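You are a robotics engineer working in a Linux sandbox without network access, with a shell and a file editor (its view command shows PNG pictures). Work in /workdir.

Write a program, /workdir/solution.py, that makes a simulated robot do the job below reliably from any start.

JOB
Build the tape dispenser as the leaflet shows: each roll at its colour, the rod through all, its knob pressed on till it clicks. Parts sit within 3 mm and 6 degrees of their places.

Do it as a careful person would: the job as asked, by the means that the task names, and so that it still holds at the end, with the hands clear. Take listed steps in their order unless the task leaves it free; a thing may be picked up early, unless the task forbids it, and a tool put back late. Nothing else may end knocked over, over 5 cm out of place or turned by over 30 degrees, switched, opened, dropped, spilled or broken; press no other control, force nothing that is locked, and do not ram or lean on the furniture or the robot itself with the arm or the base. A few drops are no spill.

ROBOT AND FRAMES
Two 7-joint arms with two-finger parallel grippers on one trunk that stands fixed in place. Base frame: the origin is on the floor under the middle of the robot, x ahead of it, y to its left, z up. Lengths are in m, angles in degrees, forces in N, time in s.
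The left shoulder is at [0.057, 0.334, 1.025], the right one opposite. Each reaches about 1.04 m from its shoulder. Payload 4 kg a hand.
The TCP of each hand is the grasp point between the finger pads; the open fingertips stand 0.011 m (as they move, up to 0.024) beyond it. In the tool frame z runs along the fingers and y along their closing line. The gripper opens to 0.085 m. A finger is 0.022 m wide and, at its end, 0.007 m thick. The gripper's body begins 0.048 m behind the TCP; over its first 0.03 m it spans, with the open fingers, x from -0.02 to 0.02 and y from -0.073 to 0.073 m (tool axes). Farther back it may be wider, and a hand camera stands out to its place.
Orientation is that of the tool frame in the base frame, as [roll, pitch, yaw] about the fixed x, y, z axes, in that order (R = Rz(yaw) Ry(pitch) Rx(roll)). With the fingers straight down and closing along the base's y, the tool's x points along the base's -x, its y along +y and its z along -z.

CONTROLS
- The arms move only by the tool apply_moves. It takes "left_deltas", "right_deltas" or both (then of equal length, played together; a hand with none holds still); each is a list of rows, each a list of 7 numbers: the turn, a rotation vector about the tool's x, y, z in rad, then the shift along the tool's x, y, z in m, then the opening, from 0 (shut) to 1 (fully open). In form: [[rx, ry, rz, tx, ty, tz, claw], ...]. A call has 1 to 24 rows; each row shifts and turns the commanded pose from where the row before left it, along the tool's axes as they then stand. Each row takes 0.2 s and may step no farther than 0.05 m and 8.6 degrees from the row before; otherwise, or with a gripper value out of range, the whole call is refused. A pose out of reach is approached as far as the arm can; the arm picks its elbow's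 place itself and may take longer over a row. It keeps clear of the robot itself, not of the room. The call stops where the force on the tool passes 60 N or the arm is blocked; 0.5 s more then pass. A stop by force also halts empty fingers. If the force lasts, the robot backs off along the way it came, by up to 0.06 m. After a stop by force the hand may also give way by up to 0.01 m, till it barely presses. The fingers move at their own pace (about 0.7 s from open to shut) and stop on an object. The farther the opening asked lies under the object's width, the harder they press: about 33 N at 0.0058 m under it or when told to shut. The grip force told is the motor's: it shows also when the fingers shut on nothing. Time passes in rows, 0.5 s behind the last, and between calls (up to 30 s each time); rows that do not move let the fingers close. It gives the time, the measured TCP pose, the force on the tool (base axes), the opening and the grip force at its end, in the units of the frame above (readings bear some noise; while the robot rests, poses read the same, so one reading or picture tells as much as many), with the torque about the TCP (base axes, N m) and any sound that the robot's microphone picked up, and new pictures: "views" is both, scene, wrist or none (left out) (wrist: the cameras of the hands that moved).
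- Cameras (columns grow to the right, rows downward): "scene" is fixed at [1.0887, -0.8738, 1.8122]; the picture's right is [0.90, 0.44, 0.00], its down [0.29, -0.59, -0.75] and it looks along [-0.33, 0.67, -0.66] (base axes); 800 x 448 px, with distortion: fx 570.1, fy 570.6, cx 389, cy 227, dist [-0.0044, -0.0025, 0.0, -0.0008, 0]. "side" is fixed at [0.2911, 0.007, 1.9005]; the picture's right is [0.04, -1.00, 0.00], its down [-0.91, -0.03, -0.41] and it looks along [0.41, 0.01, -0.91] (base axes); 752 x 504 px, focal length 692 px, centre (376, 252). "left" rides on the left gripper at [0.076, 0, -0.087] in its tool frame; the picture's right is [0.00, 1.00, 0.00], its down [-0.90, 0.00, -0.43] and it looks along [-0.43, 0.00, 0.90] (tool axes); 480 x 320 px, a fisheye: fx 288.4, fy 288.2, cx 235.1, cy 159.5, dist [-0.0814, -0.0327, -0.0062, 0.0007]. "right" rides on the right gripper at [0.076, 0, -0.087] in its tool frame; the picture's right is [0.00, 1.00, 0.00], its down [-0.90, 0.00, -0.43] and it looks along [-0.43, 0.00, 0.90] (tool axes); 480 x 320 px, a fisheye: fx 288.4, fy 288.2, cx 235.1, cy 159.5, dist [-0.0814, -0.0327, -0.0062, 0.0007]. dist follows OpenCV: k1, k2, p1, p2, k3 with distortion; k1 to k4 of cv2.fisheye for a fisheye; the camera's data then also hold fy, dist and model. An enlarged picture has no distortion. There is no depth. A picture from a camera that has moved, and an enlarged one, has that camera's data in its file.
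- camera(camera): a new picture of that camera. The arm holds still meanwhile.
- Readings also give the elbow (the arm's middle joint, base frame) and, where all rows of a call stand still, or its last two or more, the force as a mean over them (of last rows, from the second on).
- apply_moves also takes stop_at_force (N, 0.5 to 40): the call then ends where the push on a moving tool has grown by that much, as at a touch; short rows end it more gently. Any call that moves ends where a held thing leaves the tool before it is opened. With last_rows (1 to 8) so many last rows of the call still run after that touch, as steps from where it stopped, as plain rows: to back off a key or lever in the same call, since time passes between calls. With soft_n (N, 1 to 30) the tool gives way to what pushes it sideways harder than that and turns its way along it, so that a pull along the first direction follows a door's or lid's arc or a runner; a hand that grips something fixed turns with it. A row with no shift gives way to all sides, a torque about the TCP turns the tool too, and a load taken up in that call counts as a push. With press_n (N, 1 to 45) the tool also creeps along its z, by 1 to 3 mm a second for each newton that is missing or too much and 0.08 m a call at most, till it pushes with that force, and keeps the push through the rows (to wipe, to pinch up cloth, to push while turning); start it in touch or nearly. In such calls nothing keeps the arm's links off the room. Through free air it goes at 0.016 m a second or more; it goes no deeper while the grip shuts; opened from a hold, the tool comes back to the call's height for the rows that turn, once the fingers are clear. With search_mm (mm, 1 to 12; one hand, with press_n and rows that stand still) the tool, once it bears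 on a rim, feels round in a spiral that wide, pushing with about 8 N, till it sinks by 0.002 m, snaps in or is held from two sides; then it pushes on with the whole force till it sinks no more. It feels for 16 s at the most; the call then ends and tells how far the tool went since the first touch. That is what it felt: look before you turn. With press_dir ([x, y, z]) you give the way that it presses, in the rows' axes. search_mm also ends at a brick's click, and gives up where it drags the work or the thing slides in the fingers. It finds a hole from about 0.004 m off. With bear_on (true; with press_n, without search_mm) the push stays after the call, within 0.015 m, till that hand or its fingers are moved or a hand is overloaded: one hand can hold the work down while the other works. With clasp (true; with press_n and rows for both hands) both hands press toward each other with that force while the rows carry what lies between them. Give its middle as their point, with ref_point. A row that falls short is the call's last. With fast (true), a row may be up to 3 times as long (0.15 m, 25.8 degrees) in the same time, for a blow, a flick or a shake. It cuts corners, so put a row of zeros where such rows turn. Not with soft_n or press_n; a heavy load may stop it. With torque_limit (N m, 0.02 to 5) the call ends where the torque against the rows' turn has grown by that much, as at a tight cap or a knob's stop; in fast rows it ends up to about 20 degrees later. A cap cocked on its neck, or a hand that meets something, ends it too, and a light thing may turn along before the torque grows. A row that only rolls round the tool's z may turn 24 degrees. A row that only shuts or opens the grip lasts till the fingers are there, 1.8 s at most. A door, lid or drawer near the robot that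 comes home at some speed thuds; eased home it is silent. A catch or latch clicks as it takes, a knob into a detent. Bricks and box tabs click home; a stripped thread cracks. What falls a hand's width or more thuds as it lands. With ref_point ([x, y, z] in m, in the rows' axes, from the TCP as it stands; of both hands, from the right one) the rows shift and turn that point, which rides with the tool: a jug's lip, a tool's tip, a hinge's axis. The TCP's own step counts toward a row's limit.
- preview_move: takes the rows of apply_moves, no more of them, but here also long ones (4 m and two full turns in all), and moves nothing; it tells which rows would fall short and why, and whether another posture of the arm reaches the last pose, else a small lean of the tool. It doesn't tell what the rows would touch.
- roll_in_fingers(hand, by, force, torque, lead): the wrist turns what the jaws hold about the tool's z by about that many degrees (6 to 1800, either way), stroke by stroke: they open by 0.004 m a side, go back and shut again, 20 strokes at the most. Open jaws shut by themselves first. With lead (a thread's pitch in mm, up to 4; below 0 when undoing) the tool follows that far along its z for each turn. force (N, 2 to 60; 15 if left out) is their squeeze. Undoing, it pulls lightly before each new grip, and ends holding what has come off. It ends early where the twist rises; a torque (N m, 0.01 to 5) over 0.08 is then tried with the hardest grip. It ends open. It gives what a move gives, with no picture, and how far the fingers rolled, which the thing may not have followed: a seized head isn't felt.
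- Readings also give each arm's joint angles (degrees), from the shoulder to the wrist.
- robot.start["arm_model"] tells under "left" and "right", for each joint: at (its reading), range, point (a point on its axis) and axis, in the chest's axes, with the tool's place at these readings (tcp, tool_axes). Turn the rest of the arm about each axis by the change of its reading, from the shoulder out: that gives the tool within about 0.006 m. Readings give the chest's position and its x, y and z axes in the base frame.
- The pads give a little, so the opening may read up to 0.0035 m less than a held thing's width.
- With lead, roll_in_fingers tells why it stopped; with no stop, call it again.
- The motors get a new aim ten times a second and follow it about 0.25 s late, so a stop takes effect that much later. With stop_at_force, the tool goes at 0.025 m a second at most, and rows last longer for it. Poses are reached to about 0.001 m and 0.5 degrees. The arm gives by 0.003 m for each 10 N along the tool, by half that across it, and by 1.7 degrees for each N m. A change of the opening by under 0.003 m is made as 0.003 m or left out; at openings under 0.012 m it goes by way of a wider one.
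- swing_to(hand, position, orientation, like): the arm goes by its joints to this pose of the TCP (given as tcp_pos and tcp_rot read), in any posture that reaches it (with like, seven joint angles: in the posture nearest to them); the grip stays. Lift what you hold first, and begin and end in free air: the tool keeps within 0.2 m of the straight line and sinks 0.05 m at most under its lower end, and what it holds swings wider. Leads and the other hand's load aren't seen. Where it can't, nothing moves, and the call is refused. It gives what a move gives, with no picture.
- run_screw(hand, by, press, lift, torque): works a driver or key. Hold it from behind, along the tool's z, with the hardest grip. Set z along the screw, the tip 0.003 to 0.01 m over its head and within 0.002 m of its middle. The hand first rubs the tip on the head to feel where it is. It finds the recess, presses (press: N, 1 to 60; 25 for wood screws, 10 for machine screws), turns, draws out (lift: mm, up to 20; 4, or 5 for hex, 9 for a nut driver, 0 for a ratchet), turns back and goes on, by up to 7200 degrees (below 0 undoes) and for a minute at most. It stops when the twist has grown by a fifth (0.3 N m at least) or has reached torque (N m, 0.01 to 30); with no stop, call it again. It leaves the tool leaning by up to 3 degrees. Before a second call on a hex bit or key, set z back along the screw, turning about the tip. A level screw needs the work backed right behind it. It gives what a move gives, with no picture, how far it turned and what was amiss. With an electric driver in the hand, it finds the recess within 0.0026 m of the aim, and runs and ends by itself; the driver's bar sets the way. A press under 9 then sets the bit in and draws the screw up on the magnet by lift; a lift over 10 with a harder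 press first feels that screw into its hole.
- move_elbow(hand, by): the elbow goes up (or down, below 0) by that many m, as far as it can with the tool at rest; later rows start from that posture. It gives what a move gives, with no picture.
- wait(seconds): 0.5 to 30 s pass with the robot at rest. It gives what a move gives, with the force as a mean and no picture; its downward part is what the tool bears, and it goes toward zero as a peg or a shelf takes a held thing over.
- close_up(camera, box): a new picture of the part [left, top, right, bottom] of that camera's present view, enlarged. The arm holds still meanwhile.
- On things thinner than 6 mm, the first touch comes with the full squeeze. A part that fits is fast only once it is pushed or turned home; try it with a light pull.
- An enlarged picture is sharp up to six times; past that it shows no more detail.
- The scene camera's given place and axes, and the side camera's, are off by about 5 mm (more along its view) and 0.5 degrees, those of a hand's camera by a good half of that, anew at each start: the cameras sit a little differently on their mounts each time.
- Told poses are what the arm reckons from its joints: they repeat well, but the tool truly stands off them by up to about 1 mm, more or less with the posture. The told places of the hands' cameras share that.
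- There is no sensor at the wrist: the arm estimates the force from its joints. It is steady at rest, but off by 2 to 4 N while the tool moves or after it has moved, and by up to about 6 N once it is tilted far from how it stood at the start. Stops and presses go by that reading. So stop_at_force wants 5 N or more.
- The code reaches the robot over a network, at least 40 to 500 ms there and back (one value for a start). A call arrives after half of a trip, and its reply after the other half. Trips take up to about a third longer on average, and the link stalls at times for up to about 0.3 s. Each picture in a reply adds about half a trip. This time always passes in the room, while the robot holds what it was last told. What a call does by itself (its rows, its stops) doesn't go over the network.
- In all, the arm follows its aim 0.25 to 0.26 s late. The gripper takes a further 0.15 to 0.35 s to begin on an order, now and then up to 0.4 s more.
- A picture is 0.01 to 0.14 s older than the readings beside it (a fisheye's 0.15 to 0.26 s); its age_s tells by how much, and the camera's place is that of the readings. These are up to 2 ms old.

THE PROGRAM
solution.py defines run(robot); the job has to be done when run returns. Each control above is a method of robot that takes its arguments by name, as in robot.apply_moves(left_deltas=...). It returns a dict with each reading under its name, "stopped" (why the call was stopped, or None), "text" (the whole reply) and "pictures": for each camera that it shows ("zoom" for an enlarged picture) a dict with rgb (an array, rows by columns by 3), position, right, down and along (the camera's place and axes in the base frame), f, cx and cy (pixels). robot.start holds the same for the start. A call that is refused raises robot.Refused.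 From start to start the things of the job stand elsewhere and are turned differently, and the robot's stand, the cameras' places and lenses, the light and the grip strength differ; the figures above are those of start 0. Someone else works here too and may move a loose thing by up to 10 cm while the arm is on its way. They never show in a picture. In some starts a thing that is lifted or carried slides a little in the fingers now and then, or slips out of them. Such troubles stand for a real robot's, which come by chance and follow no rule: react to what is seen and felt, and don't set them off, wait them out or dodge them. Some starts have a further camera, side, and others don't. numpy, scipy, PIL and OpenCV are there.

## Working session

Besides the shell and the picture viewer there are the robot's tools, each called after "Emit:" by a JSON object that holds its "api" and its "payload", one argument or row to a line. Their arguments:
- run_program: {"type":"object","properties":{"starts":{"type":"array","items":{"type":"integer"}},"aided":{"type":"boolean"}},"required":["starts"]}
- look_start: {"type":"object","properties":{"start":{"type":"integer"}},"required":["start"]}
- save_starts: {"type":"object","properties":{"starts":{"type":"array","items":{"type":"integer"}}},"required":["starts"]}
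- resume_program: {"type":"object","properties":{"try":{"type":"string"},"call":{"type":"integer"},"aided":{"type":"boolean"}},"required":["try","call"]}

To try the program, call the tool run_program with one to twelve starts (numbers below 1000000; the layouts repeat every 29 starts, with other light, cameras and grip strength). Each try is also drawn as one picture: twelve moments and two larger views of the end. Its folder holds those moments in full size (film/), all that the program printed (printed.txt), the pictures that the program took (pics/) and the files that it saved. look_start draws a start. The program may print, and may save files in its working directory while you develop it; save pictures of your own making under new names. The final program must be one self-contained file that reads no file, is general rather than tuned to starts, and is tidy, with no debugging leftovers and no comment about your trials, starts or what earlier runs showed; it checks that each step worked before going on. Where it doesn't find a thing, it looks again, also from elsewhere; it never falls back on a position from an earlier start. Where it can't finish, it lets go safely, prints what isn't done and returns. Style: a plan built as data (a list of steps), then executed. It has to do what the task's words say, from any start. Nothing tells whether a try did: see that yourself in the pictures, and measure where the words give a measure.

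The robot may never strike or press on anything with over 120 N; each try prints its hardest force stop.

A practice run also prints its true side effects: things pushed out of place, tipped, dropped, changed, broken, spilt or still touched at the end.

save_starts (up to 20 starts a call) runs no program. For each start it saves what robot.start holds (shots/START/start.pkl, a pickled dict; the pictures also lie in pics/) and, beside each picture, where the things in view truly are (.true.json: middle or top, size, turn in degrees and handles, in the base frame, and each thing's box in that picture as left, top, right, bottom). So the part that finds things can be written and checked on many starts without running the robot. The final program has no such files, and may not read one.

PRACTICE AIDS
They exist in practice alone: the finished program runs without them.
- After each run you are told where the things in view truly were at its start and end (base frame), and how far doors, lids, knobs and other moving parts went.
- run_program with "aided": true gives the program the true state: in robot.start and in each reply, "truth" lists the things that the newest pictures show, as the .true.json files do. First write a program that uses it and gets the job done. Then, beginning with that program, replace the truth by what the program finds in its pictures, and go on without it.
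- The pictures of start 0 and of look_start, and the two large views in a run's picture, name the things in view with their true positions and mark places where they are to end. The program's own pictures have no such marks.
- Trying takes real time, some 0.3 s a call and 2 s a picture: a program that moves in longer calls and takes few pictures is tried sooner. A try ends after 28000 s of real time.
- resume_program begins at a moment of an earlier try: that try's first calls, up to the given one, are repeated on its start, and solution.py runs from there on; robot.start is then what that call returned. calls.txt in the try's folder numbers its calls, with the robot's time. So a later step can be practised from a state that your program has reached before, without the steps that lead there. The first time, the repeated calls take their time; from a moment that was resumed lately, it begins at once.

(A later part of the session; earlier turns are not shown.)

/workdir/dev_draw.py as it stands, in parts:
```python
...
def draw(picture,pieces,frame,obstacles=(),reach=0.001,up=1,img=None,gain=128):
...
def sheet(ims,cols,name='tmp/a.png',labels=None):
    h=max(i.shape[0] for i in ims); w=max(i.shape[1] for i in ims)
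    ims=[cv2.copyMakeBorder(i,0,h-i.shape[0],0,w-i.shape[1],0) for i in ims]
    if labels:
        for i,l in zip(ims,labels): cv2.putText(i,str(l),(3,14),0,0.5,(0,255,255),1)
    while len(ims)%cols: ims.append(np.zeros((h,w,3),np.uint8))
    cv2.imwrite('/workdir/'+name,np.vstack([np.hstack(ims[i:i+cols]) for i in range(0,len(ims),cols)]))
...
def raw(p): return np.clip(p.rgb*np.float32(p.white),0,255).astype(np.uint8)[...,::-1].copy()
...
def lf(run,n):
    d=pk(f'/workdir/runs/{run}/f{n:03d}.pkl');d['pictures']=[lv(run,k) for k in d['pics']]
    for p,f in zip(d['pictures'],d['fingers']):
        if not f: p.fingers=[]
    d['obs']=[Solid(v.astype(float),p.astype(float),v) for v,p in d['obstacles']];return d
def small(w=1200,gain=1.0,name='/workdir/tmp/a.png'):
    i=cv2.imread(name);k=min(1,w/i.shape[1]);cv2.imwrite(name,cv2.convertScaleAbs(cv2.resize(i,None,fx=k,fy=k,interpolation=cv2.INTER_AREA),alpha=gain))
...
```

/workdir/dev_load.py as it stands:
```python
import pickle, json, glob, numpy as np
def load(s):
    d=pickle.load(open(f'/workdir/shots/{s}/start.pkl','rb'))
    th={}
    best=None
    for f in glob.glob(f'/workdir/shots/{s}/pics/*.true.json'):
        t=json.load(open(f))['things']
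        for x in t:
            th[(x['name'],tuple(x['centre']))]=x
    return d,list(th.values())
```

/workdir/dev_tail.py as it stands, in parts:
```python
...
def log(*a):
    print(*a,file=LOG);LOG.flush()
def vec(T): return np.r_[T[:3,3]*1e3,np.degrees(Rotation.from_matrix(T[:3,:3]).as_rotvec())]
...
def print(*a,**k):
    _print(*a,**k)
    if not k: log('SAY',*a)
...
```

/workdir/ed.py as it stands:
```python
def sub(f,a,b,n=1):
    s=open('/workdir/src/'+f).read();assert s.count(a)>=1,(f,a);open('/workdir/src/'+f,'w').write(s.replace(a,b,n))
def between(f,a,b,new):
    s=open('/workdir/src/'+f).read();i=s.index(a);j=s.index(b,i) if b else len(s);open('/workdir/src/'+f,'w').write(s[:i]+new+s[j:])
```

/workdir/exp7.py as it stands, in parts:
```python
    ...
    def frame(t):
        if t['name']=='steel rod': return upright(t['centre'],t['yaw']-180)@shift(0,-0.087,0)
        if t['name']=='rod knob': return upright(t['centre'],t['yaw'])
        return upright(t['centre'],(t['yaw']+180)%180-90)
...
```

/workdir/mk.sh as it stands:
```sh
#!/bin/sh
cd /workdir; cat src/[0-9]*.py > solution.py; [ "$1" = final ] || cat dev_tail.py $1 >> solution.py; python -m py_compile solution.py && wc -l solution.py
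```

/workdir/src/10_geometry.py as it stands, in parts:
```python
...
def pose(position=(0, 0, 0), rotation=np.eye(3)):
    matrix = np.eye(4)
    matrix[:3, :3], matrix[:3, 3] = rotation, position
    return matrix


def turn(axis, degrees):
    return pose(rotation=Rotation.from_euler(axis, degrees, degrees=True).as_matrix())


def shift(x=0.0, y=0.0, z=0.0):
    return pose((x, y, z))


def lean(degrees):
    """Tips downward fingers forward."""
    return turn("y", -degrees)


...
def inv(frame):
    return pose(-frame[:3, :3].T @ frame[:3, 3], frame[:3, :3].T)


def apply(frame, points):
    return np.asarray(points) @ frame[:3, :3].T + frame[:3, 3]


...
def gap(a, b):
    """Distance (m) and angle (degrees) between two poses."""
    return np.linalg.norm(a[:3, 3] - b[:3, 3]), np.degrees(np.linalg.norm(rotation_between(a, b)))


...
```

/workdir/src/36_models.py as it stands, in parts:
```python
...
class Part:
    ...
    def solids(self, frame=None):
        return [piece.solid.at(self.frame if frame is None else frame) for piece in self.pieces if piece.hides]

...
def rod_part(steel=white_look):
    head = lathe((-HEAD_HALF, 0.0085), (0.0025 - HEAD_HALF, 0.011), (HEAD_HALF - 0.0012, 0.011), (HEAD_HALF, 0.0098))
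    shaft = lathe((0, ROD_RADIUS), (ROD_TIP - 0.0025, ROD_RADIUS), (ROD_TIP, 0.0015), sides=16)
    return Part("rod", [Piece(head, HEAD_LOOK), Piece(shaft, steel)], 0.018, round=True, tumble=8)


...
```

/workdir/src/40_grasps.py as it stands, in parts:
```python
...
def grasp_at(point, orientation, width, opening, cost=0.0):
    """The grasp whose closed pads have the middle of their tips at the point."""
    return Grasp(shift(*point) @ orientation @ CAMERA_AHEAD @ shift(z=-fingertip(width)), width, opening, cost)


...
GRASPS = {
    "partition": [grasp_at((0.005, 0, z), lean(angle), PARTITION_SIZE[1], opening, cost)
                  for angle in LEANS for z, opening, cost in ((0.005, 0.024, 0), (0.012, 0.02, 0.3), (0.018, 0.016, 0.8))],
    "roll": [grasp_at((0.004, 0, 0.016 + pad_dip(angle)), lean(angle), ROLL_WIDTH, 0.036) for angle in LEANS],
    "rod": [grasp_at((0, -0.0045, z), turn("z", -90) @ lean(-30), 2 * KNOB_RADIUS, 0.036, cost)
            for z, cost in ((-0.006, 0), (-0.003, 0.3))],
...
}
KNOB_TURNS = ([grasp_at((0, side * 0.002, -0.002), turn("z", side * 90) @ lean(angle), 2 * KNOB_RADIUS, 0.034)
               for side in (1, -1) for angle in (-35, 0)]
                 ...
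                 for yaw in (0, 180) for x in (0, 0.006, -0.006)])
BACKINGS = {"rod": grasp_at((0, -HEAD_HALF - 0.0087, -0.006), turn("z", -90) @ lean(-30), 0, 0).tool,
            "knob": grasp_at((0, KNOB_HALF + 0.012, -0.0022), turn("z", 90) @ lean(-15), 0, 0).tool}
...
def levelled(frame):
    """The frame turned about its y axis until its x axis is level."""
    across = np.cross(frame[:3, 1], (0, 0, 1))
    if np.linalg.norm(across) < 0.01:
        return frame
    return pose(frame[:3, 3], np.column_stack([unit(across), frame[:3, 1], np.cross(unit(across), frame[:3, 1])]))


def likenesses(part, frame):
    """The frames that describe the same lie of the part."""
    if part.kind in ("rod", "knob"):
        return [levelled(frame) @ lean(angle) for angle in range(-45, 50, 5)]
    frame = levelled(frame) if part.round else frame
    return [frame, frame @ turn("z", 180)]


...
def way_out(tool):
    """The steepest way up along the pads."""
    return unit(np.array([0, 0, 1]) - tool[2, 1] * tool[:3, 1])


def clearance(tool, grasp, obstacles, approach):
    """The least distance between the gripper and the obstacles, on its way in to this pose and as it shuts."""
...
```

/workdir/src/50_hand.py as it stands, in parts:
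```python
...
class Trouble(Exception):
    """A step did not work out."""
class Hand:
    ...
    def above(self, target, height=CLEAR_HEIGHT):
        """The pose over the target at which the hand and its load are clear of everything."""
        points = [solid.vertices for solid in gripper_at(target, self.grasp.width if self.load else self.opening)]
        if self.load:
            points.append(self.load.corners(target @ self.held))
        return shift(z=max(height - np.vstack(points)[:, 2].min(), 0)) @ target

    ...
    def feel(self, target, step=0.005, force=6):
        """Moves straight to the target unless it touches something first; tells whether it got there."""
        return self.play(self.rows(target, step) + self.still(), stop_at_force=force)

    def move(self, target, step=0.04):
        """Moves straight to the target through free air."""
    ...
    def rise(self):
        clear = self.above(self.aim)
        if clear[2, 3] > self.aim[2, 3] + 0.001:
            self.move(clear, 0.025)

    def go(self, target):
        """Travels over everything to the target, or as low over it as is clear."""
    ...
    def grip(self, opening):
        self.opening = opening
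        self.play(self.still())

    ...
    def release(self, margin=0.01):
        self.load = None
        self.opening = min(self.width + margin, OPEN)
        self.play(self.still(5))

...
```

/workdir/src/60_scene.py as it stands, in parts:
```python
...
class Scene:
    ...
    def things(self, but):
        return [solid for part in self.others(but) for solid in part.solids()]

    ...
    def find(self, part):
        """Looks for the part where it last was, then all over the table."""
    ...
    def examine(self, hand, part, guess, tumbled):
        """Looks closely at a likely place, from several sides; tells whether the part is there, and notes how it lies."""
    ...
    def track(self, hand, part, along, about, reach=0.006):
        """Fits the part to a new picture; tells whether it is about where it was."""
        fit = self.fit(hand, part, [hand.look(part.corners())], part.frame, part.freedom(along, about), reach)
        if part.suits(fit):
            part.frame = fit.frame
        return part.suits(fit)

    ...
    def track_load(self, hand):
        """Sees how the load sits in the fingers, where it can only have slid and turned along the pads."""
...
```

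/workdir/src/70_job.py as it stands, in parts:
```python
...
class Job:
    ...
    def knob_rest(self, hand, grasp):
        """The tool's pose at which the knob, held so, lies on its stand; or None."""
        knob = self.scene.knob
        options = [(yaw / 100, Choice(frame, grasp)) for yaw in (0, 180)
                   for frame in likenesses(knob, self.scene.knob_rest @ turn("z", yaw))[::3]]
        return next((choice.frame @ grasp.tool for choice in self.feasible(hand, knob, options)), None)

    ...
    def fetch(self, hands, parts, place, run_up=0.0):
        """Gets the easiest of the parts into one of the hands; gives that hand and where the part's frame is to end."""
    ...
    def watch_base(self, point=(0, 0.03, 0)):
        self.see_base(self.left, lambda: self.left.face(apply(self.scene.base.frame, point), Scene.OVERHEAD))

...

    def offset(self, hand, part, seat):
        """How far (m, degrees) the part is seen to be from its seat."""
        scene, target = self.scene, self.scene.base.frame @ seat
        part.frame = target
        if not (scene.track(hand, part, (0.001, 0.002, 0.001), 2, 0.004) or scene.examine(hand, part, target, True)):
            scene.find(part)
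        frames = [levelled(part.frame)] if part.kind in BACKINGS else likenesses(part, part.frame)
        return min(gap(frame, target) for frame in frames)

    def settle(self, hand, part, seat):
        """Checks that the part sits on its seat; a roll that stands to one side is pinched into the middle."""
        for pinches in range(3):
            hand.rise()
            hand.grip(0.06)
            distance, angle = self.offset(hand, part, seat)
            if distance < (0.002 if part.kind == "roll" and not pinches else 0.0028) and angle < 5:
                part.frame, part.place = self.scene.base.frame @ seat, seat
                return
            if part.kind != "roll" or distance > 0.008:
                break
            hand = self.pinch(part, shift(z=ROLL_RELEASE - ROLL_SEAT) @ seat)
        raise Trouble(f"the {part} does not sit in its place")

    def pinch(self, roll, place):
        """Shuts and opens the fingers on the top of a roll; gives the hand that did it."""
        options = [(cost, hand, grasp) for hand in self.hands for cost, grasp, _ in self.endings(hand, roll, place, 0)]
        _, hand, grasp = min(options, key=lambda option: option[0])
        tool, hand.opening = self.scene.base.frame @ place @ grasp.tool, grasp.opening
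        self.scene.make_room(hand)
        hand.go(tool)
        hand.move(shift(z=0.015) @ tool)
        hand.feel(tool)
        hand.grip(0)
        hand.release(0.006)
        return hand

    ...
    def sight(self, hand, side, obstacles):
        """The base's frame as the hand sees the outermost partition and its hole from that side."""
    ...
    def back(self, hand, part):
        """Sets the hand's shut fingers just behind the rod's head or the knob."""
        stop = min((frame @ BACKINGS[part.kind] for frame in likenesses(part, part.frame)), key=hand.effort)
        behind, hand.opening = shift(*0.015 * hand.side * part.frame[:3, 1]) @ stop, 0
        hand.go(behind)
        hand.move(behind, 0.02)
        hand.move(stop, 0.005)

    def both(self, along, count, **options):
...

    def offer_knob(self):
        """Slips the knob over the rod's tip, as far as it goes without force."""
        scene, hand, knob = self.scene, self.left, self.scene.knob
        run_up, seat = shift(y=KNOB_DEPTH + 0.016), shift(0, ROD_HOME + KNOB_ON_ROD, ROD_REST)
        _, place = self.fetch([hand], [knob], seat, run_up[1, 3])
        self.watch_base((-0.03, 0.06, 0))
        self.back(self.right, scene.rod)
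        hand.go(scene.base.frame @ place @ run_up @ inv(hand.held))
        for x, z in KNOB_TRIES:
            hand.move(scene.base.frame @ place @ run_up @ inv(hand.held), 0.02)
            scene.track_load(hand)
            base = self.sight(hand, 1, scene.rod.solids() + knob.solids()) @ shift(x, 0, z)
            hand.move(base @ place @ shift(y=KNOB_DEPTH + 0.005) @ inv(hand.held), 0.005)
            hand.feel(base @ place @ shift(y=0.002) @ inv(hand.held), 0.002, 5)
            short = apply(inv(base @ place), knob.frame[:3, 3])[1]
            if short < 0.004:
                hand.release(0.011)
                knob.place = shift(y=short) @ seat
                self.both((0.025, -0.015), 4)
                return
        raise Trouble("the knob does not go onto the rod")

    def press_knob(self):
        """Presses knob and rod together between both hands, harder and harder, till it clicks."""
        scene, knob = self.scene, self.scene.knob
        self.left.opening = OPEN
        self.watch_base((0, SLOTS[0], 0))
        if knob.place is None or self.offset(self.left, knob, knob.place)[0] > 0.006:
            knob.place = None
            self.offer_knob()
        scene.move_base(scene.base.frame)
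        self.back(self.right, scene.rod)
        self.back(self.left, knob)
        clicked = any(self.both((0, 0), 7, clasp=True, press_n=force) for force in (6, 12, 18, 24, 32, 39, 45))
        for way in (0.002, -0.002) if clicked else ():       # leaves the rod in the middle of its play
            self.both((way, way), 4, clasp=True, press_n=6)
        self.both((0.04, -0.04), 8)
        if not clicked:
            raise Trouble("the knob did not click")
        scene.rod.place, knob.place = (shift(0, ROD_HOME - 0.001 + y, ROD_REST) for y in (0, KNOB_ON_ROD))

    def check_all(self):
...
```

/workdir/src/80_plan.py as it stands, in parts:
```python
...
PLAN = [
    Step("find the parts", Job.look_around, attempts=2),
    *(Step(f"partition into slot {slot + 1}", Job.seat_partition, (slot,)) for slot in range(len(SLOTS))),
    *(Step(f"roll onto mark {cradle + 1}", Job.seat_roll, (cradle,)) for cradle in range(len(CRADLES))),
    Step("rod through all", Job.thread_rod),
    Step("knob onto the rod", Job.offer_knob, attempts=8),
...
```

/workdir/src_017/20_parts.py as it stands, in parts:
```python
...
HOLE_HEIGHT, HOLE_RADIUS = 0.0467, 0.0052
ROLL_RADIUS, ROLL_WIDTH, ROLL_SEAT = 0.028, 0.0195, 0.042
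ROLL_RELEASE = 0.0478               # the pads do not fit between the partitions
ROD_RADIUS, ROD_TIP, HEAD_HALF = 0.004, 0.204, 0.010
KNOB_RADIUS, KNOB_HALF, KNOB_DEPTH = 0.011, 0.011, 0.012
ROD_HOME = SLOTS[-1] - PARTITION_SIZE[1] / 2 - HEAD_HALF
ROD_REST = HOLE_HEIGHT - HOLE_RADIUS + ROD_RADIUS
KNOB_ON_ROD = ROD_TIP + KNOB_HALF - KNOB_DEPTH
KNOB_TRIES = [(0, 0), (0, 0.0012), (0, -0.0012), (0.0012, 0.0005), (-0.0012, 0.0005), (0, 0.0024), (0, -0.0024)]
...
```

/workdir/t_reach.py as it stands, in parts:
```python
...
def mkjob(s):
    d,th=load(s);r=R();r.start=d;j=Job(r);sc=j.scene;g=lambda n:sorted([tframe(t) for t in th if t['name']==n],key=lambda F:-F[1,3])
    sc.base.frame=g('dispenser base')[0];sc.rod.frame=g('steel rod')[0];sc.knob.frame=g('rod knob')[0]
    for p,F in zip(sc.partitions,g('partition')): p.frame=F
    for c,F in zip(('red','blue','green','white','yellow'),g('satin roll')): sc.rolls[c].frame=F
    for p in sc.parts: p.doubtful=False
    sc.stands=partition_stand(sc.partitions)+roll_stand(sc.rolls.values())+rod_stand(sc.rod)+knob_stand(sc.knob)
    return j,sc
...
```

View /workdir/tmp/a.png

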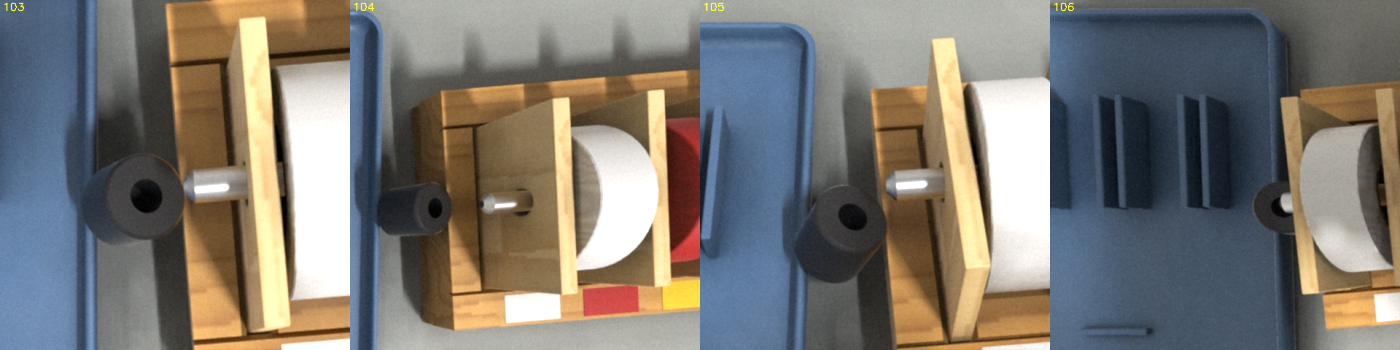

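```bash
cd /workdir && python - <<'E'
from ed import *
f='40_grasps.py'
between(f,'KNOB_TURNS = ','BACKINGS','''KNOB_TURNS = ([grasp_at((0, side * y, -0.002), turn("z", side * 90) @ lean(angle), 2 * KNOB_RADIUS, 0.032, 50 * y)
               for side in (1, -1) for angle in (-45, -35, 0) for y in (0.002, 0.006, 0.01)]
              + [grasp_at((x, 0, -0.002), turn("z", yaw), 2 * KNOB_HALF, 0.032, 0.3 + 30 * abs(x))
                 for yaw in (0, 180) for x in (0, 0.006, -0.006)])
''')
sub('20_parts.py','ROD_REST = HOLE_HEIGHT - HOLE_RADIUS + ROD_RADIUS','ROD_REST = 0.045                    # the height at which the rod lies in the holes')
f='70_job.py'
between(f,'    def offset(','    def pinch','''    def offset(self, hand, part, seat):
        """How far the part is seen to be from its seat: along the rod and in all (m), and its tilt (degrees)."""
        scene, target = self.scene, self.scene.base.frame @ seat
        part.frame, loose = target, part is scene.knob
        freedom = (0.001, 0.002, 0.001 + 0.001 * loose), (2 + 3 * loose) * (part is not scene.rod)
        if not (scene.track(hand, part, *freedom, 0.005) or scene.examine(hand, part, target, tumbled=True)):
            scene.find(part)
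        frames = [levelled(part.frame)] if part.kind in BACKINGS else likenesses(part, part.frame)
        return abs(apply(inv(target), part.frame[:3, 3])[1]), *min(gap(frame, target) for frame in frames)

    def settle(self, hand, part, seat):
        """Checks that the part sits on its seat; a roll that stands to one side is pinched into the middle."""
        for pinches in range(3):
            hand.rise()
            hand.grip(0.06)
            along, distance, angle = self.offset(hand, part, seat)
            if along < (0.0017 + 0.0004 * pinches if part.kind == "roll" else 0.003) and distance < 0.004 and angle < 5:
                part.frame, part.place = self.scene.base.frame @ seat, seat
                return
            if part.kind != "roll" or distance > 0.008 or pinches == 2:
                raise Trouble(f"the {part} does not sit in its place")
            hand = self.pinch(part, shift(z=ROLL_RELEASE - ROLL_SEAT) @ seat)

''')
sub(f,'''        behind, hand.opening = shift(*0.015 * hand.side * part.frame[:3, 1]) @ stop, 0
        hand.go(behind)
        hand.move(behind, 0.02)
        hand.move(stop, 0.005)
''','''        behind = shift(*0.015 * hand.side * part.frame[:3, 1]) @ stop
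        if gap(hand.aim, stop)[0] > 0.025:
            hand.go(behind)
            hand.move(behind, 0.02)
        hand.grip(0)
        hand.move(stop, 0.005)
''')
between(f,'    def offer_knob','        clicked = any(','''    def offer_knob(self):
        """Pushes the knob over the rod's tip as far as its catch."""
        scene, hand, knob = self.scene, self.left, self.scene.knob
        run_up, seat = shift(y=KNOB_DEPTH + 0.016), shift(0, ROD_HOME + KNOB_ON_ROD, ROD_REST)
        _, place = self.fetch([hand], [knob], seat, run_up[1, 3])
        self.watch_base((-0.03, 0.06, 0))
        self.right.opening = 0
        self.back(self.right, scene.rod)
        hand.go(scene.base.frame @ place @ run_up @ inv(hand.held))
        for x, z in KNOB_TRIES:
            hand.move(scene.base.frame @ place @ run_up @ inv(hand.held), 0.02)
            scene.track_load(hand)
            base = self.sight(hand, 1, scene.rod.solids() + knob.solids()) @ shift(x, 0, z)
            hand.move(base @ place @ shift(y=KNOB_DEPTH + 0.005) @ inv(hand.held), 0.005)
            hand.feel(base @ place @ shift(y=-0.003) @ inv(hand.held), 0.002, 6)
            short = apply(inv(base @ place), knob.frame[:3, 3])[1]
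            if short < 0.004:
                hand.release(0.011)
                hand.move(shift(*0.024 * base[:3, 1]) @ hand.aim, 0.005)
                return self.check_knob(shift(y=short) @ seat)
        raise Trouble("the knob does not go onto the rod")

    def check_knob(self, place):
        knob, knob.place = self.scene.knob, None
        if self.offset(self.left, knob, place)[1] > 0.007:
            raise Trouble("the knob has come off the rod")
        knob.frame, knob.place = self.scene.base.frame @ place, place

    def press_knob(self):
        """Presses knob and rod together between both hands, harder and harder, till it clicks."""
        scene, knob = self.scene, self.scene.knob
        if knob.place is None:
            self.offer_knob()
        self.back(self.right, scene.rod)
        self.back(self.left, knob)
''')
sub(f,'for way in (0.002, -0.002) if','for way in (0.0015, -0.003) if')
sub(f,'''        if not clicked:
            raise''','''        if not clicked:
            self.left.grip(0.04)
            self.check_knob(knob.place)
            raise''')
sub(f,"knob, knob.place = self.scene.knob, None","knob = self.scene.knob\n        knob.place = None")
E
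./mk.sh; head -22 t_reach.py | cut -c1-260
```

```text
1658 solution.py
from dev_draw import *
from dev_load import load
import time,sys
class R: pass
def mkjob(s):
    d,th=load(s);r=R();r.start=d;j=Job(r);sc=j.scene;g=lambda n:sorted([tframe(t) for t in th if t['name']==n],key=lambda F:-F[1,3])
    sc.base.frame=g('dispenser base')[0];sc.rod.frame=g('steel rod')[0];sc.knob.frame=g('rod knob')[0]
    for p,F in zip(sc.partitions,g('partition')): p.frame=F
    for c,F in zip(('red','blue','green','white','yellow'),g('satin roll')): sc.rolls[c].frame=F
    for p in sc.parts: p.doubtful=False
    sc.stands=partition_stand(sc.partitions)+roll_stand(sc.rolls.values())+rod_stand(sc.rod)+knob_stand(sc.knob)
    return j,sc
def ang(T): return round(np.degrees(np.arccos(min(1,-T[2,2]))))
if __name__=='__main__':
  for s in range(29):
    j,sc=mkjob(s);o=[];t0=time.time();worst=0
    def do(hands,part,place,ru=0):
        global worst
        for h in hands:
            c=j.direct_choice(h,part,place,ru)
            if c:
                T=sc.base.frame@c.place@c.grasp.tool;P=c.frame@c.grasp.tool
```

```bash
cd /workdir && cat > exp9.py <<'E'

RNG=np.random.default_rng()
DROPS={'partition':2,'roll':0,'rod':1,'knob':2}
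_pick=Job.pick_up
def pick_up(self,hand,part,choice,chooser):
    c=_pick(self,hand,part,choice,chooser)
    if DROPS[part.kind]>0 and c.place is not None:
        DROPS[part.kind]-=1
        d=RNG.uniform(-1,1,3)*(0.015,0.015,0)-((0.06*(DROPS['partition']%2),0,0) if part.kind=='partition' else (0.06,0,0) if part.kind=='roll' else (0,0,0))
        T=pose(hand.aim[:3,3]+d,(turn('x',RNG.choice([-1,1])*{'partition':20,'roll':30,'rod':0,'knob':25}[part.kind])@hand.aim)[:3,:3])
        hand.move(hand.above(T));hand.release(0.02);part.doubtful=True;raise Trouble('test drop')
    return c
Job.pick_up=pick_up
PLAN[:]=[PLAN[0],PLAN[1],PLAN[6]]+PLAN[12:15]+PLAN[16:]
for s in PLAN: s.attempts=8
E
./mk.sh exp9.py
```

```text
1673 solution.py
```

Emit:
{"api": "run_program", "payload": {
  "starts": [10,11],
  "aided": true
}}

```text
start 10: the program ran to its end; ended at 255 s after 165 calls; force stops 0; side effects: none; picture: runs/022_start10/film.png
truly, at the start (base frame, m): dispenser base middle [0.744, 0.093, 0.752], turned -98.0 degrees; partition middle [0.722, 0.459, 0.771], turned -90.0 degrees; partition middle [0.722, 0.421, 0.771], turned -90.0 degrees; partition middle [0.722, 0.383, 0.771], turned -90.0 degrees; partition middle [0.722, 0.345, 0.771], turned -90.0 degrees; partition middle [0.722, 0.307, 0.771], turned -90.0 degrees; partition middle [0.722, 0.269, 0.771], turned -90.0 degrees; satin roll middle [0.738, -0.238, 0.772], turned -88.0 degrees; satin roll middle [0.732, -0.085, 0.772], turned -88.0 degrees; satin roll middle [0.739, -0.289, 0.772], turned -88.0 degrees; satin roll middle [0.736, -0.187, 0.772], turned -88.0 degrees; satin roll middle [0.734, -0.136, 0.772], turned -88.0 degrees; steel rod middle [0.641, -0.192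, 0.758], turned -178.0 degrees; rod knob middle [0.63, 0.319, 0.755], turned 0.0 degrees
truly, at the end (base frame, m): dispenser base middle [0.744, 0.092, 0.752], turned -98.0 degrees; partition middle [0.722, 0.46, 0.771], turned -90.0 degrees; partition middle [0.722, 0.422, 0.771], turned -90.0 degrees; partition middle [0.722, 0.384, 0.771], turned -90.0 degrees; partition middle [0.722, 0.346, 0.771], turned -90.0 degrees; partition middle [0.732, 0.006, 0.775], turned -98.0 degrees; partition middle [0.756, 0.178, 0.775], turned -98.0 degrees; satin roll middle [0.738, -0.238, 0.772], turned -88.0 degrees; satin roll middle [0.732, -0.085, 0.772], turned -88.0 degrees; satin roll middle [0.739, -0.289, 0.772], turned -88.0 degrees; satin roll middle [0.736, -0.187, 0.772], turned -88.0 degrees; satin roll middle [0.734, -0.136, 0.772], turned -88.0 degrees; steel rod middle [0.634, -0.206, 0.763], turned -178.0 degrees; rod knob middle [0.63, 0.319, 0.755], turned 0.0 degrees; satin roll tray middle [0.697, -0.189, 0.749], turned -88.0 degrees; yellow t-shirt middle [0.778, -0.556, 0.77], its own corners (two of the hem, then the upper outer ends) [[0.767, -0.524, 0.749], [0.76, -0.55, 0.741], [0.692, -0.614, 0.741], [0.878, -0.529, 0.742]], the middle of its top edge [0.795, -0.6, 0.742], 21% lying open
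partition into slot 1: test drop
partition into slot 1: test drop
rod through all: test drop
rod through all: the rod cannot be gripped where it lies
rod through all: the rod cannot be gripped where it lies
rod through all: the right hand did not get where it was sent
rod through all: the right hand did not get where it was sent
rod through all: the right hand did not get where it was sent
rod through all: the right hand did not get where it was sent
rod through all: the right hand did not get where it was sent
Not done: rod through all; knob onto the rod; knob pressed till it clicks; hands clear

start 11: the program ran to its end; ended at 264 s after 167 calls; force stops 0; side effects: none; picture: runs/022_start11/film.png
truly, at the start (base frame, m): dispenser base middle [0.716, 0.099, 0.752], turned -81.0 degrees; partition middle [0.728, 0.453, 0.771], turned -91.0 degrees; partition middle [0.728, 0.415, 0.771], turned -91.0 degrees; partition middle [0.727, 0.377, 0.771], turned -91.0 degrees; partition middle [0.726, 0.339, 0.771], turned -91.0 degrees; partition middle [0.725, 0.301, 0.771], turned -91.0 degrees; partition middle [0.724, 0.263, 0.771], turned -91.0 degrees; satin roll middle [0.716, -0.227, 0.772], turned -94.0 degrees; satin roll middle [0.726, -0.075, 0.772], turned -94.0 degrees; satin roll middle [0.713, -0.278, 0.772], turned -94.0 degrees; satin roll middle [0.719, -0.176, 0.772], turned -94.0 degrees; satin roll middle [0.722, -0.125, 0.772], turned -94.0 degrees; steel rod middle [0.624, -0.171, 0.758], turned 176.0 degrees; rod knob middle [0.634, 0.314, 0.755], turned -1.0 degrees; partition tray middle [0.691, 0.359, 0.748], turned -91.0 degrees
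truly, at the end (base frame, m): dispenser base middle [0.716, 0.099, 0.752], turned -81.0 degrees; partition middle [0.728, 0.453, 0.771], turned -91.0 degrees; partition middle [0.728, 0.415, 0.771], turned -91.0 degrees; partition middle [0.729, 0.014, 0.775], turned -81.0 degrees; partition middle [0.703, 0.185, 0.775], turned -82.0 degrees; partition middle [0.74, 0.304, 0.759], turned 5.0 degrees; partition middle [0.658, 0.223, 0.753], turned 89.0 degrees; satin roll middle [0.715, -0.227, 0.772], turned -94.0 degrees; satin roll middle [0.725, -0.075, 0.772], turned -94.0 degrees; satin roll middle [0.712, -0.278, 0.772], turned -94.0 degrees; satin roll middle [0.719, -0.176, 0.772], turned -94.0 degrees; satin roll middle [0.722, -0.126, 0.772], turned -94.0 degrees; steel rod middle [0.629, -0.163, 0.761], turned -21.0 degrees; rod knob middle [0.634, 0.314, 0.755], turned -1.0 degrees; satin roll tray middle [0.68, -0.174, 0.749], turned -94.0 degrees; yellow t-shirt middle [0.778, -0.556, 0.77], its own corners (two of the hem, then the upper outer ends) [[0.767, -0.524, 0.749], [0.76, -0.55, 0.741], [0.692, -0.614, 0.741], [0.878, -0.529, 0.742]], the middle of its top edge [0.795, -0.6, 0.742], 21% lying open
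partition into slot 1: test drop
partition into slot 1: test drop
rod through all: test drop
rod through all: the right hand did not get where it was sent
rod through all: the right hand did not get where it was sent
rod through all: the right hand did not get where it was sent
rod through all: the right hand did not get where it was sent
rod through all: the right hand did not get where it was sent
rod through all: the right hand did not get where it was sent
rod through all: the right hand did not get where it was sent
Not done: rod through all; knob onto the rod; knob pressed till it clicks; hands clear
```

```bash
cd /workdir && cat > lgs.sh <<'E'
#!/bin/bash
# lgs.sh RUN PATTERN N : N log lines from the first match
grep -m1 -A$3 -E "$2" runs/$1/log.txt | sed 's/  */ /g; s/\[ /[/g; s/-0\. /0 /g; s/\([ []\)0\. /\10 /g; s/ tilt / t/; s/ F \[[^]]*\]//; s/the force on the tool changed by as much as was asked.*/TOUCH/; s/; the commanded.*//' | cut -c1-${W:-170}
E
chmod +x lgs.sh; ./lgs.sh 022_start11 "rod through all: test" 36 | grep -v examine; ./lgs.sh 022_start10 "rod through all: test" 100 | grep -E "examine|SAY|stopped" | head -18
```

```text
SAY rod through all: test drop
 #143 t223.0 apply r p [576.8 -266.1 888.9] w 0.0416 q [-12 32 -21 98 6 39 -56]
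 #144 t225.5 apply r p [541.6 -258.1 925.7] w 0.0416 q [-5 20 -21 114 30 26 -38]
 #145 search v[50] rod 2.8s 0.63 [617 -259 756 5 93 -8] err [2. -0.4 -7.8] y| 0.59 [613 -259 780 -6 -119 -7] err [-3.1 -0.2 23.2] y|
 #146 t230.1 apply r p [557.2 -163.5 901.4] w 0.0416 q [15 26 -13 110 40 26 -59]
 #148 t232.1 apply r p [572. -33.4 848.5] w 0.0416 q [30 40 -12 95 41 34 -69]
 #150 t235.4 apply r p [530.8 -163. 846.7] w 0.0416 q [81 60 74 136 42 -38 -90]
 #152 t237.7 apply r p [571.4 -293.9 848.5] w 0.0416 q [48 46 67 116 103 -43 -117]
 #153 search v[51, 52, 53, 54] rod 10.2s 0.55 [616 -261 757 8 80 -4] err [-0.1 -1.6 1.8] y| 0.47 [616 -259 758 -168 56 1] err [-70.9 -173.8 -|
 #154 t251.6 apply r p [587.8 -286.8 850.8] w 0.0363 q [69 81 98 116 92 -57 -176]
 #155 t252.5 apply r p [587.7 -286.9 850.8] w 0.0363 q [69 81 98 116 92 -57 -176]
SAY rod through all: the right hand did not get where it was sent
 #156 t253.5 apply r p [587.7 -286.9 850.8] w 0.0363 q [69 81 98 116 92 -57 -176]
 #157 t254.3 apply r p [587.7 -286.9 850.8] w 0.0363 q [69 81 98 116 92 -57 -176]
SAY rod through all: the right hand did not get where it was sent
 #158 t255.3 apply r p [587.7 -286.9 850.8] w 0.0363 q [69 81 98 116 92 -57 -176]
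 #159 t256.3 apply r p [587.7 -286.9 850.8] w 0.0363 q [69 81 98 116 92 -57 -176]
SAY rod through all: the right hand did not get where it was sent
 #160 t257.3 apply r p [587.7 -286.9 850.8] w 0.0363 q [69 81 98 116 92 -57 -176]
 #161 t258.1 apply r p [587.7 -286.9 850.8] w 0.0363 q [69 81 98 116 92 -57 -176]
SAY rod through all: the right hand did not get where it was sent
 #162 t259.1 apply r p [587.7 -286.9 850.8] w 0.0363 q [69 81 98 116 92 -57 -176]
 #163 t259.9 apply r p [587.7 -286.9 850.8] w 0.0363 q [69 81 98 116 92 -57 -176]
SAY rod through all: the right hand did not get where it was sent
 #164 t260.9 apply r p [587.7 -286.9 850.8] w 0.0363 q [69 81 98 116 92 -57 -176]
 #165 t261.8 apply r p [587.7 -286.9 850.8] w 0.0363 q [69 81 98 116 92 -57 -176]
SAY rod through all: the right hand did not get where it was sent
 #166 t262.7 apply r p [587.7 -286.9 850.8] w 0.0363 q [69 81 98 116 92 -57 -176]
 #167 t263.6 apply r p [587.7 -286.9 850.8] w 0.0363 q [69 81 98 116 92 -57 -176]
SAY rod through all: the right hand did not get where it was sent
SAY Not done: rod through all; knob onto the rod; knob pressed till it clicks; hands clear
SAY rod through all: test drop
 #135 f44 v[44, 45, 46, 47] examine rod 0.90/0.55/352 d [-8.6 -1. -3.6 0.6 0 0.3] err [0.2 -0.5 -4.4] yaw -0.9 t90
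 #135 f45 v[44, 45, 46, 47] examine rod 0.93/0.55/367 d [1. 1. 0.7 -1.2 0 1.3] err [0.1 -0.4 -3.9] yaw -0.9 t90
 #135 f46 v[44, 45, 46, 47] examine rod 0.93/0.54/366 d [4.9 0.1 3.2 2.2 0 -2.2] err [0.2 -0.4 -4.2] yaw -0.9 t90
 #135 f47 v[44, 45, 46, 47] examine rod 0.21/0.03/66 d [0.7 0.2 0.1 1.4 0 -5.6] err [-75.9 -155.1 -5.9] yaw -56.2 t90
SAY rod through all: the rod cannot be gripped where it lies
 #145 f48 v[49, 50, 51, 52] examine rod 0.91/0.54/358 d [4.7 -0.3 0.6 -0.5 0 -2.8] err [0.7 0.1 -2.2] yaw -0.5 t90
 #145 f49 v[49, 50, 51, 52] examine rod 0.90/0.53/357 d [-2.3 1.2 -0.8 0.4 0 -1.9] err [0.6 0.2 -2. ] yaw -0.5 t90
 #145 f50 v[49, 50, 51, 52] examine rod 0.91/0.60/359 d [-1.7 0.5 -2.6 -6.5 0 3.5] err [0.6 0.2 -1.9] yaw -0.6 t90
 #145 f51 v[49, 50, 51, 52] examine rod 0.31/0.14/74 d [-0.1 -0.4 0.5 0.2 0 -4.6] err [-93.9 -101. -0.1] yaw -89.6 t90
SAY rod through all: the rod cannot be gripped where it lies
 #155 f52 v[54, 55, 56, 57] examine rod 0.94/0.62/356 d [-1.9 0.2 -1.2 -0.1 0 3.4] err [0.5 0 -2.1] yaw -0.4 t90
 #155 f53 v[54, 55, 56, 57] examine rod 0.94/0.62/357 d [1.7 1. 0.6 -0.7 0 2.1] err [0.4 0 -2. ] yaw -0.4 t90
 #155 f54 v[54, 55, 56, 57] examine rod 0.93/0.58/354 d [2.1 0.3 2. 4. 0 -5.6] err [-0.1 0 -0.6] yaw 0.0 t90
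 #155 f55 v[54, 55, 56, 57] examine rod 0.23/0.00/71 d [-0.3 -0.7 -0.3 10.4 0 0.3] err [-91.6 -115.9 4.2] yaw -80.7 t90
SAY rod through all: the right hand did not get where it was sent
SAY rod through all: the right hand did not get where it was sent
SAY rod through all: the right hand did not get where it was sent
```

View /workdir/runs/022_start11/film/11_264s.png

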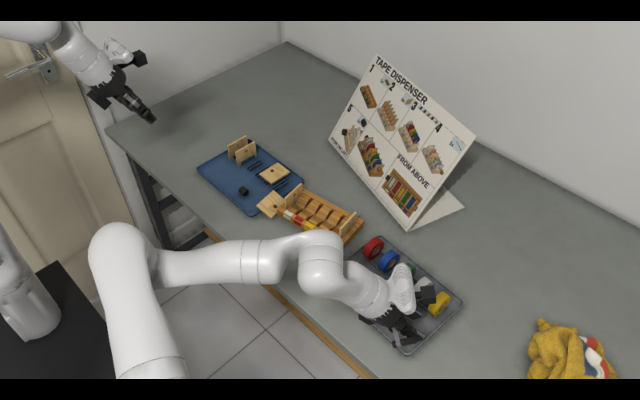

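```bash
cd /workdir && cat > t_q.py <<'E'
import re,sys,numpy as np
for h in 'lr':
    Q=[]
    for run in sys.argv[1:]:
        for l in open(f'runs/{run}/log.txt'):
            m=re.match(r'\s+#(\d+) \S+ \S+ %s p.* q \[([^\]]*)\]'%h,l)
            if m and int(m[1])>12: Q.append([*map(int,m[2].split())])
    Q=np.array(Q);print(h,*[f'q{i+1} {np.percentile(Q[:,i],[0,2,98,100]).astype(int)}' for i in (0,2,4,5,6)])
E
python t_q.py 019_start1 019_start8 019_start9 017_start4 016_start2; cat > t_dbg.py <<'E'
from t_reach import *
j,sc=mkjob(10);h=j.right
P=np.array(h.model['point']);print(np.linalg.norm(P[3]-P[1]),np.linalg.norm(P[5]-P[3]),h.model['range'])
for n in (45,48):
    d=lf('022_start10',n);sc.rod.frame=d['frame'];print(vec(d['frame']),d['frame'][2,1])
    obs=sc.stands+sc.things(sc.rod)
    for g in GRASPS['rod']:
        print([round(clearance(F@g.tool,g,obs,way_out(F@g.tool))*1e3,1) for F in likenesses(sc.rod,sc.rod.frame)[::2]])
print([t for t in d['pictures'][0].truth if 'steel' in t['name']])
sheet([draw(p,rod_part().pieces,d['frame'],img=raw(p)) for p in d['pictures']],4);small(1500)
E
python t_dbg.py
```

```text
l q1 [-51 -21  56  73] q3 [-42 -12  51  62] q5 [-158  -55    0   12] q6 [-46 -20  77  83] q7 [-86 -77  41 154]
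r q1 [-78 -60  70  83] q3 [-118  -91   50   56] q5 [-52 -52 133 149] q6 [-64 -45  74 106] q7 [-175 -168   34   37]
0.4207534313585571 0.31441319946847013 [[-175.0, 175.0], [-126.0, 126.0], [-175.0, 175.0], [2.0, 145.0], [-175.0, 175.0], [-117.0, 117.0], [-175.0, 175.0]]
[ 635.998 -303.279  762.496   -2.263  138.499   -1.952] -0.03546001058862932
[np.float64(-2.5), np.float64(-2.9), np.float64(-2.3), np.float64(-2.0), np.float64(-1.4), np.float64(-0.1), np.float64(-1.4), np.float64(-1.8), np.float64(-2.5), np.float64(-3.4)]
[np.float64(-2.5), np.float64(-2.9), np.float64(-2.3), np.float64(-1.3), np.float64(-0.0), np.float64(0.4), np.float64(-0.7), np.float64(-1.4), np.float64(-2.4), np.float64(-3.4)]
[ 637.234 -302.84   761.933    0.638  -91.803    1.7  ] -0.012157233008668066
[np.float64(-2.5), np.float64(-2.3), np.float64(-2.7), np.float64(-2.5), np.float64(-1.3), np.float64(-0.8), np.float64(-1.0), np.float64(-2.2), np.float64(-2.4), np.float64(-3.7)]
[np.float64(-2.3), np.float64(-2.3), np.float64(-2.3), np.float64(-1.0), np.float64(-0.1), np.float64(0.3), np.float64(-0.9), np.float64(-1.0), np.float64(-2.4), np.float64(-3.7)]
[{'name': 'steel rod', 'centre': [0.634, -0.206, 0.763], 'size': [0.022, 0.022, 0.214], 'yaw': -178.0, 'tilt': 90, 'foot_top_z': [0.75, 0.776]}]
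```

View /workdir/tmp/a.png

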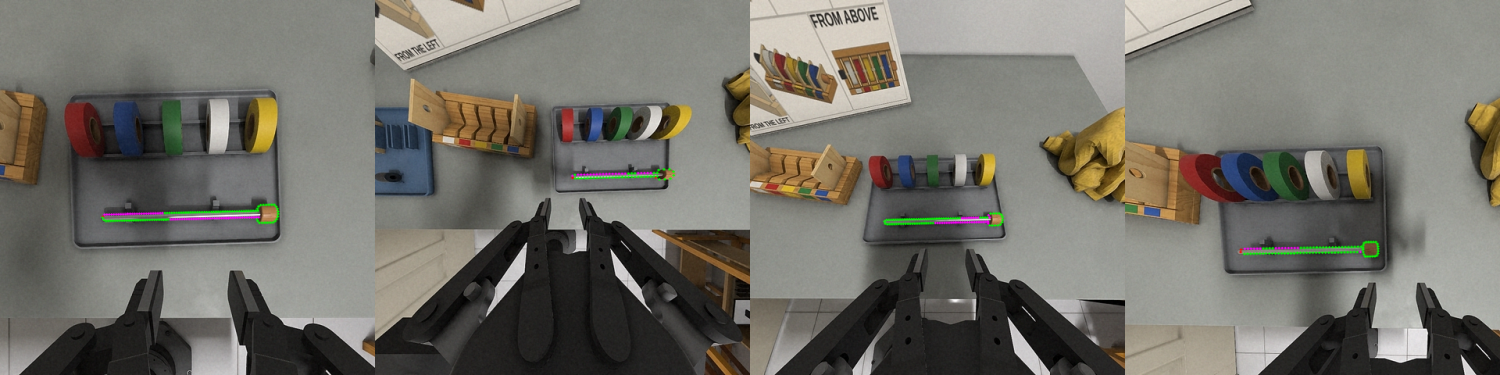

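```bash
cd /workdir && awk '/^    #/ && / r p/' runs/019_start8/log.txt | sed 's/  */ /g; s/\[ /[/g; s/ F \[[^]]*\] w [0-9.]*//; s/ t[0-9.]* [a-z]* r p//' | (head -14; echo ..; tail -22) | cut -c1-70 | paste - - ; awk '/^    #/ && / l p/' runs/019_start8/log.txt | sed 's/  */ /g; s/\[ /[/g; s/ F \[[^]]*\] w [0-9.]*//; s/ t[0-9.]* [a-z]* l p//' | (head -14) | cut -c1-70 | paste - -
```

```text
 #6 [600.1 -300.1 1000.5] q [3 18 -1 99 3 38 -6]	 #7 [600.1 -300. 999.3] q [4 18 -1 99 3 38 -7]
 #13 [479.6 -459.7 1029.7] q [-23 4 2 111 -15 43 34]	 #23 [560. -217.4 907.5] q [22 23 7 113 13 20 -28]
 #25 [574.4 -87.5 838.1] q [40 38 12 102 12 22 -42]	 #27 [543. -218.1 838.9] q [48 37 35 136 8 -28 -34]
 #29 [574.8 -348.6 839.2] q [-15 33 -16 114 35 13 -30]	 #31 [479.3 -460.2 1029.4] q [-76 10 -58 110 0 41 19]
 #167 [717.9 -244.6 865.6] q [-6 42 -13 105 24 -10 -8]	 #169 [716.5 -246.1 856.3] q [-1 42 -7 106 19 -13 -8]
 #170 [715.7 -245.6 811.5] q [1 47 -4 107 18 -19 -7]	 #172 [716. -245.4 812.1] q [0 47 -4 107 18 -18 -7]
 #173 [715.9 -245.9 837.2] q [0 44 -6 106 19 -15 -8]	 #174 [715.4 -245.8 891.8] q [-4 38 -11 105 20 -7 -9]
..	
 #1 [600.2 300. 1000.3] q [3 18 -1 99 4 38 -6]	 #2 [600.1 300.1 999.3] q [3 18 -1 99 4 38 -6]
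 #14 [566.1 313.1 906.3] q [2 22 -1 115 4 17 -6]	 #16 [581. 442.9 838.3] q [-25 34 -12 110 4 14 12]
 #18 [559. 313.5 838.7] q [2 31 -1 131 -7 -20 5]	 #20 [582. 183.6 838.3] q [36 35 23 109 -21 16 -1]
 #22 [480.4 460.4 1030.2] q [3 4 30 111 -19 44 38]	 #32 [673.4 106.6 932.8] q [39 38 25 81 -10 40 -16]
 #34 [673.8 107.5 904.1] q [39 40 24 84 -10 35 -16]	 #36 [727.3 263. 854.6] q [14 46 14 78 -14 38 4]
 #38 [725.4 262.1 843.6] q [15 47 15 79 -14 36 2]	 #39 [725.8 262.2 797.6] q [14 51 13 80 -15 30 3]
 #41 [726. 262.1 798. ] q [14 51 13 80 -15 30 3]	 #42 [726.2 261.9 822.9] q [16 49 16 80 -17 34 4]
```

```bash
cd /workdir && for r in 019_start1 019_start8 019_start9 017_start4 016_start2; do python - $r <<'E'
import re,sys
st='';o=[]
for l in open(f'/workdir/runs/{sys.argv[1]}/log.txt'):
    if l.startswith('STEP'): st=l.split(None,2)[2].strip()[:14]
    m=re.match(r'\s+#(\d+) \S+ \S+ ([lr]) p \[([^\]]*)\].* q \[([^\]]*)\]',l)
    if m and int(m[1])>12:
        q=[*map(int,m[4].split())]
        if abs(q[4])>70 or abs(q[2])>75 or abs(q[6])>140:
            if not o or o[-1][0]!=(st,m[2]): o.append([(st,m[2]),m[1],[round(float(x)) for x in m[3].split()],q,0])
            o[-1][4]+=1
print(sys.argv[1],*o[:4],sep='\n  ')
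E
done
```

```text
019_start1
019_start8
019_start9
  [('knob pressed t', 'l'), '357', [599, 267, 881], [52, 46, 58, 135, -150, 43, 124], 8]
017_start4
  [('roll onto mark', 'r'), '263', [637, -248, 850], [-5, 43, -26, 126, 149, 45, -152], 15]
  [('rod through al', 'r'), '285', [697, -235, 857], [-9, 66, -54, 112, 135, 84, -175], 20]
  [('knob on till i', 'r'), '318', [789, -146, 857], [-25, 85, -90, 62, 69, 54, -106], 12]
  [('check the disp', 'r'), '353', [794, -160, 851], [-19, 81, -82, 46, 53, 64, -96], 4]
016_start2
```

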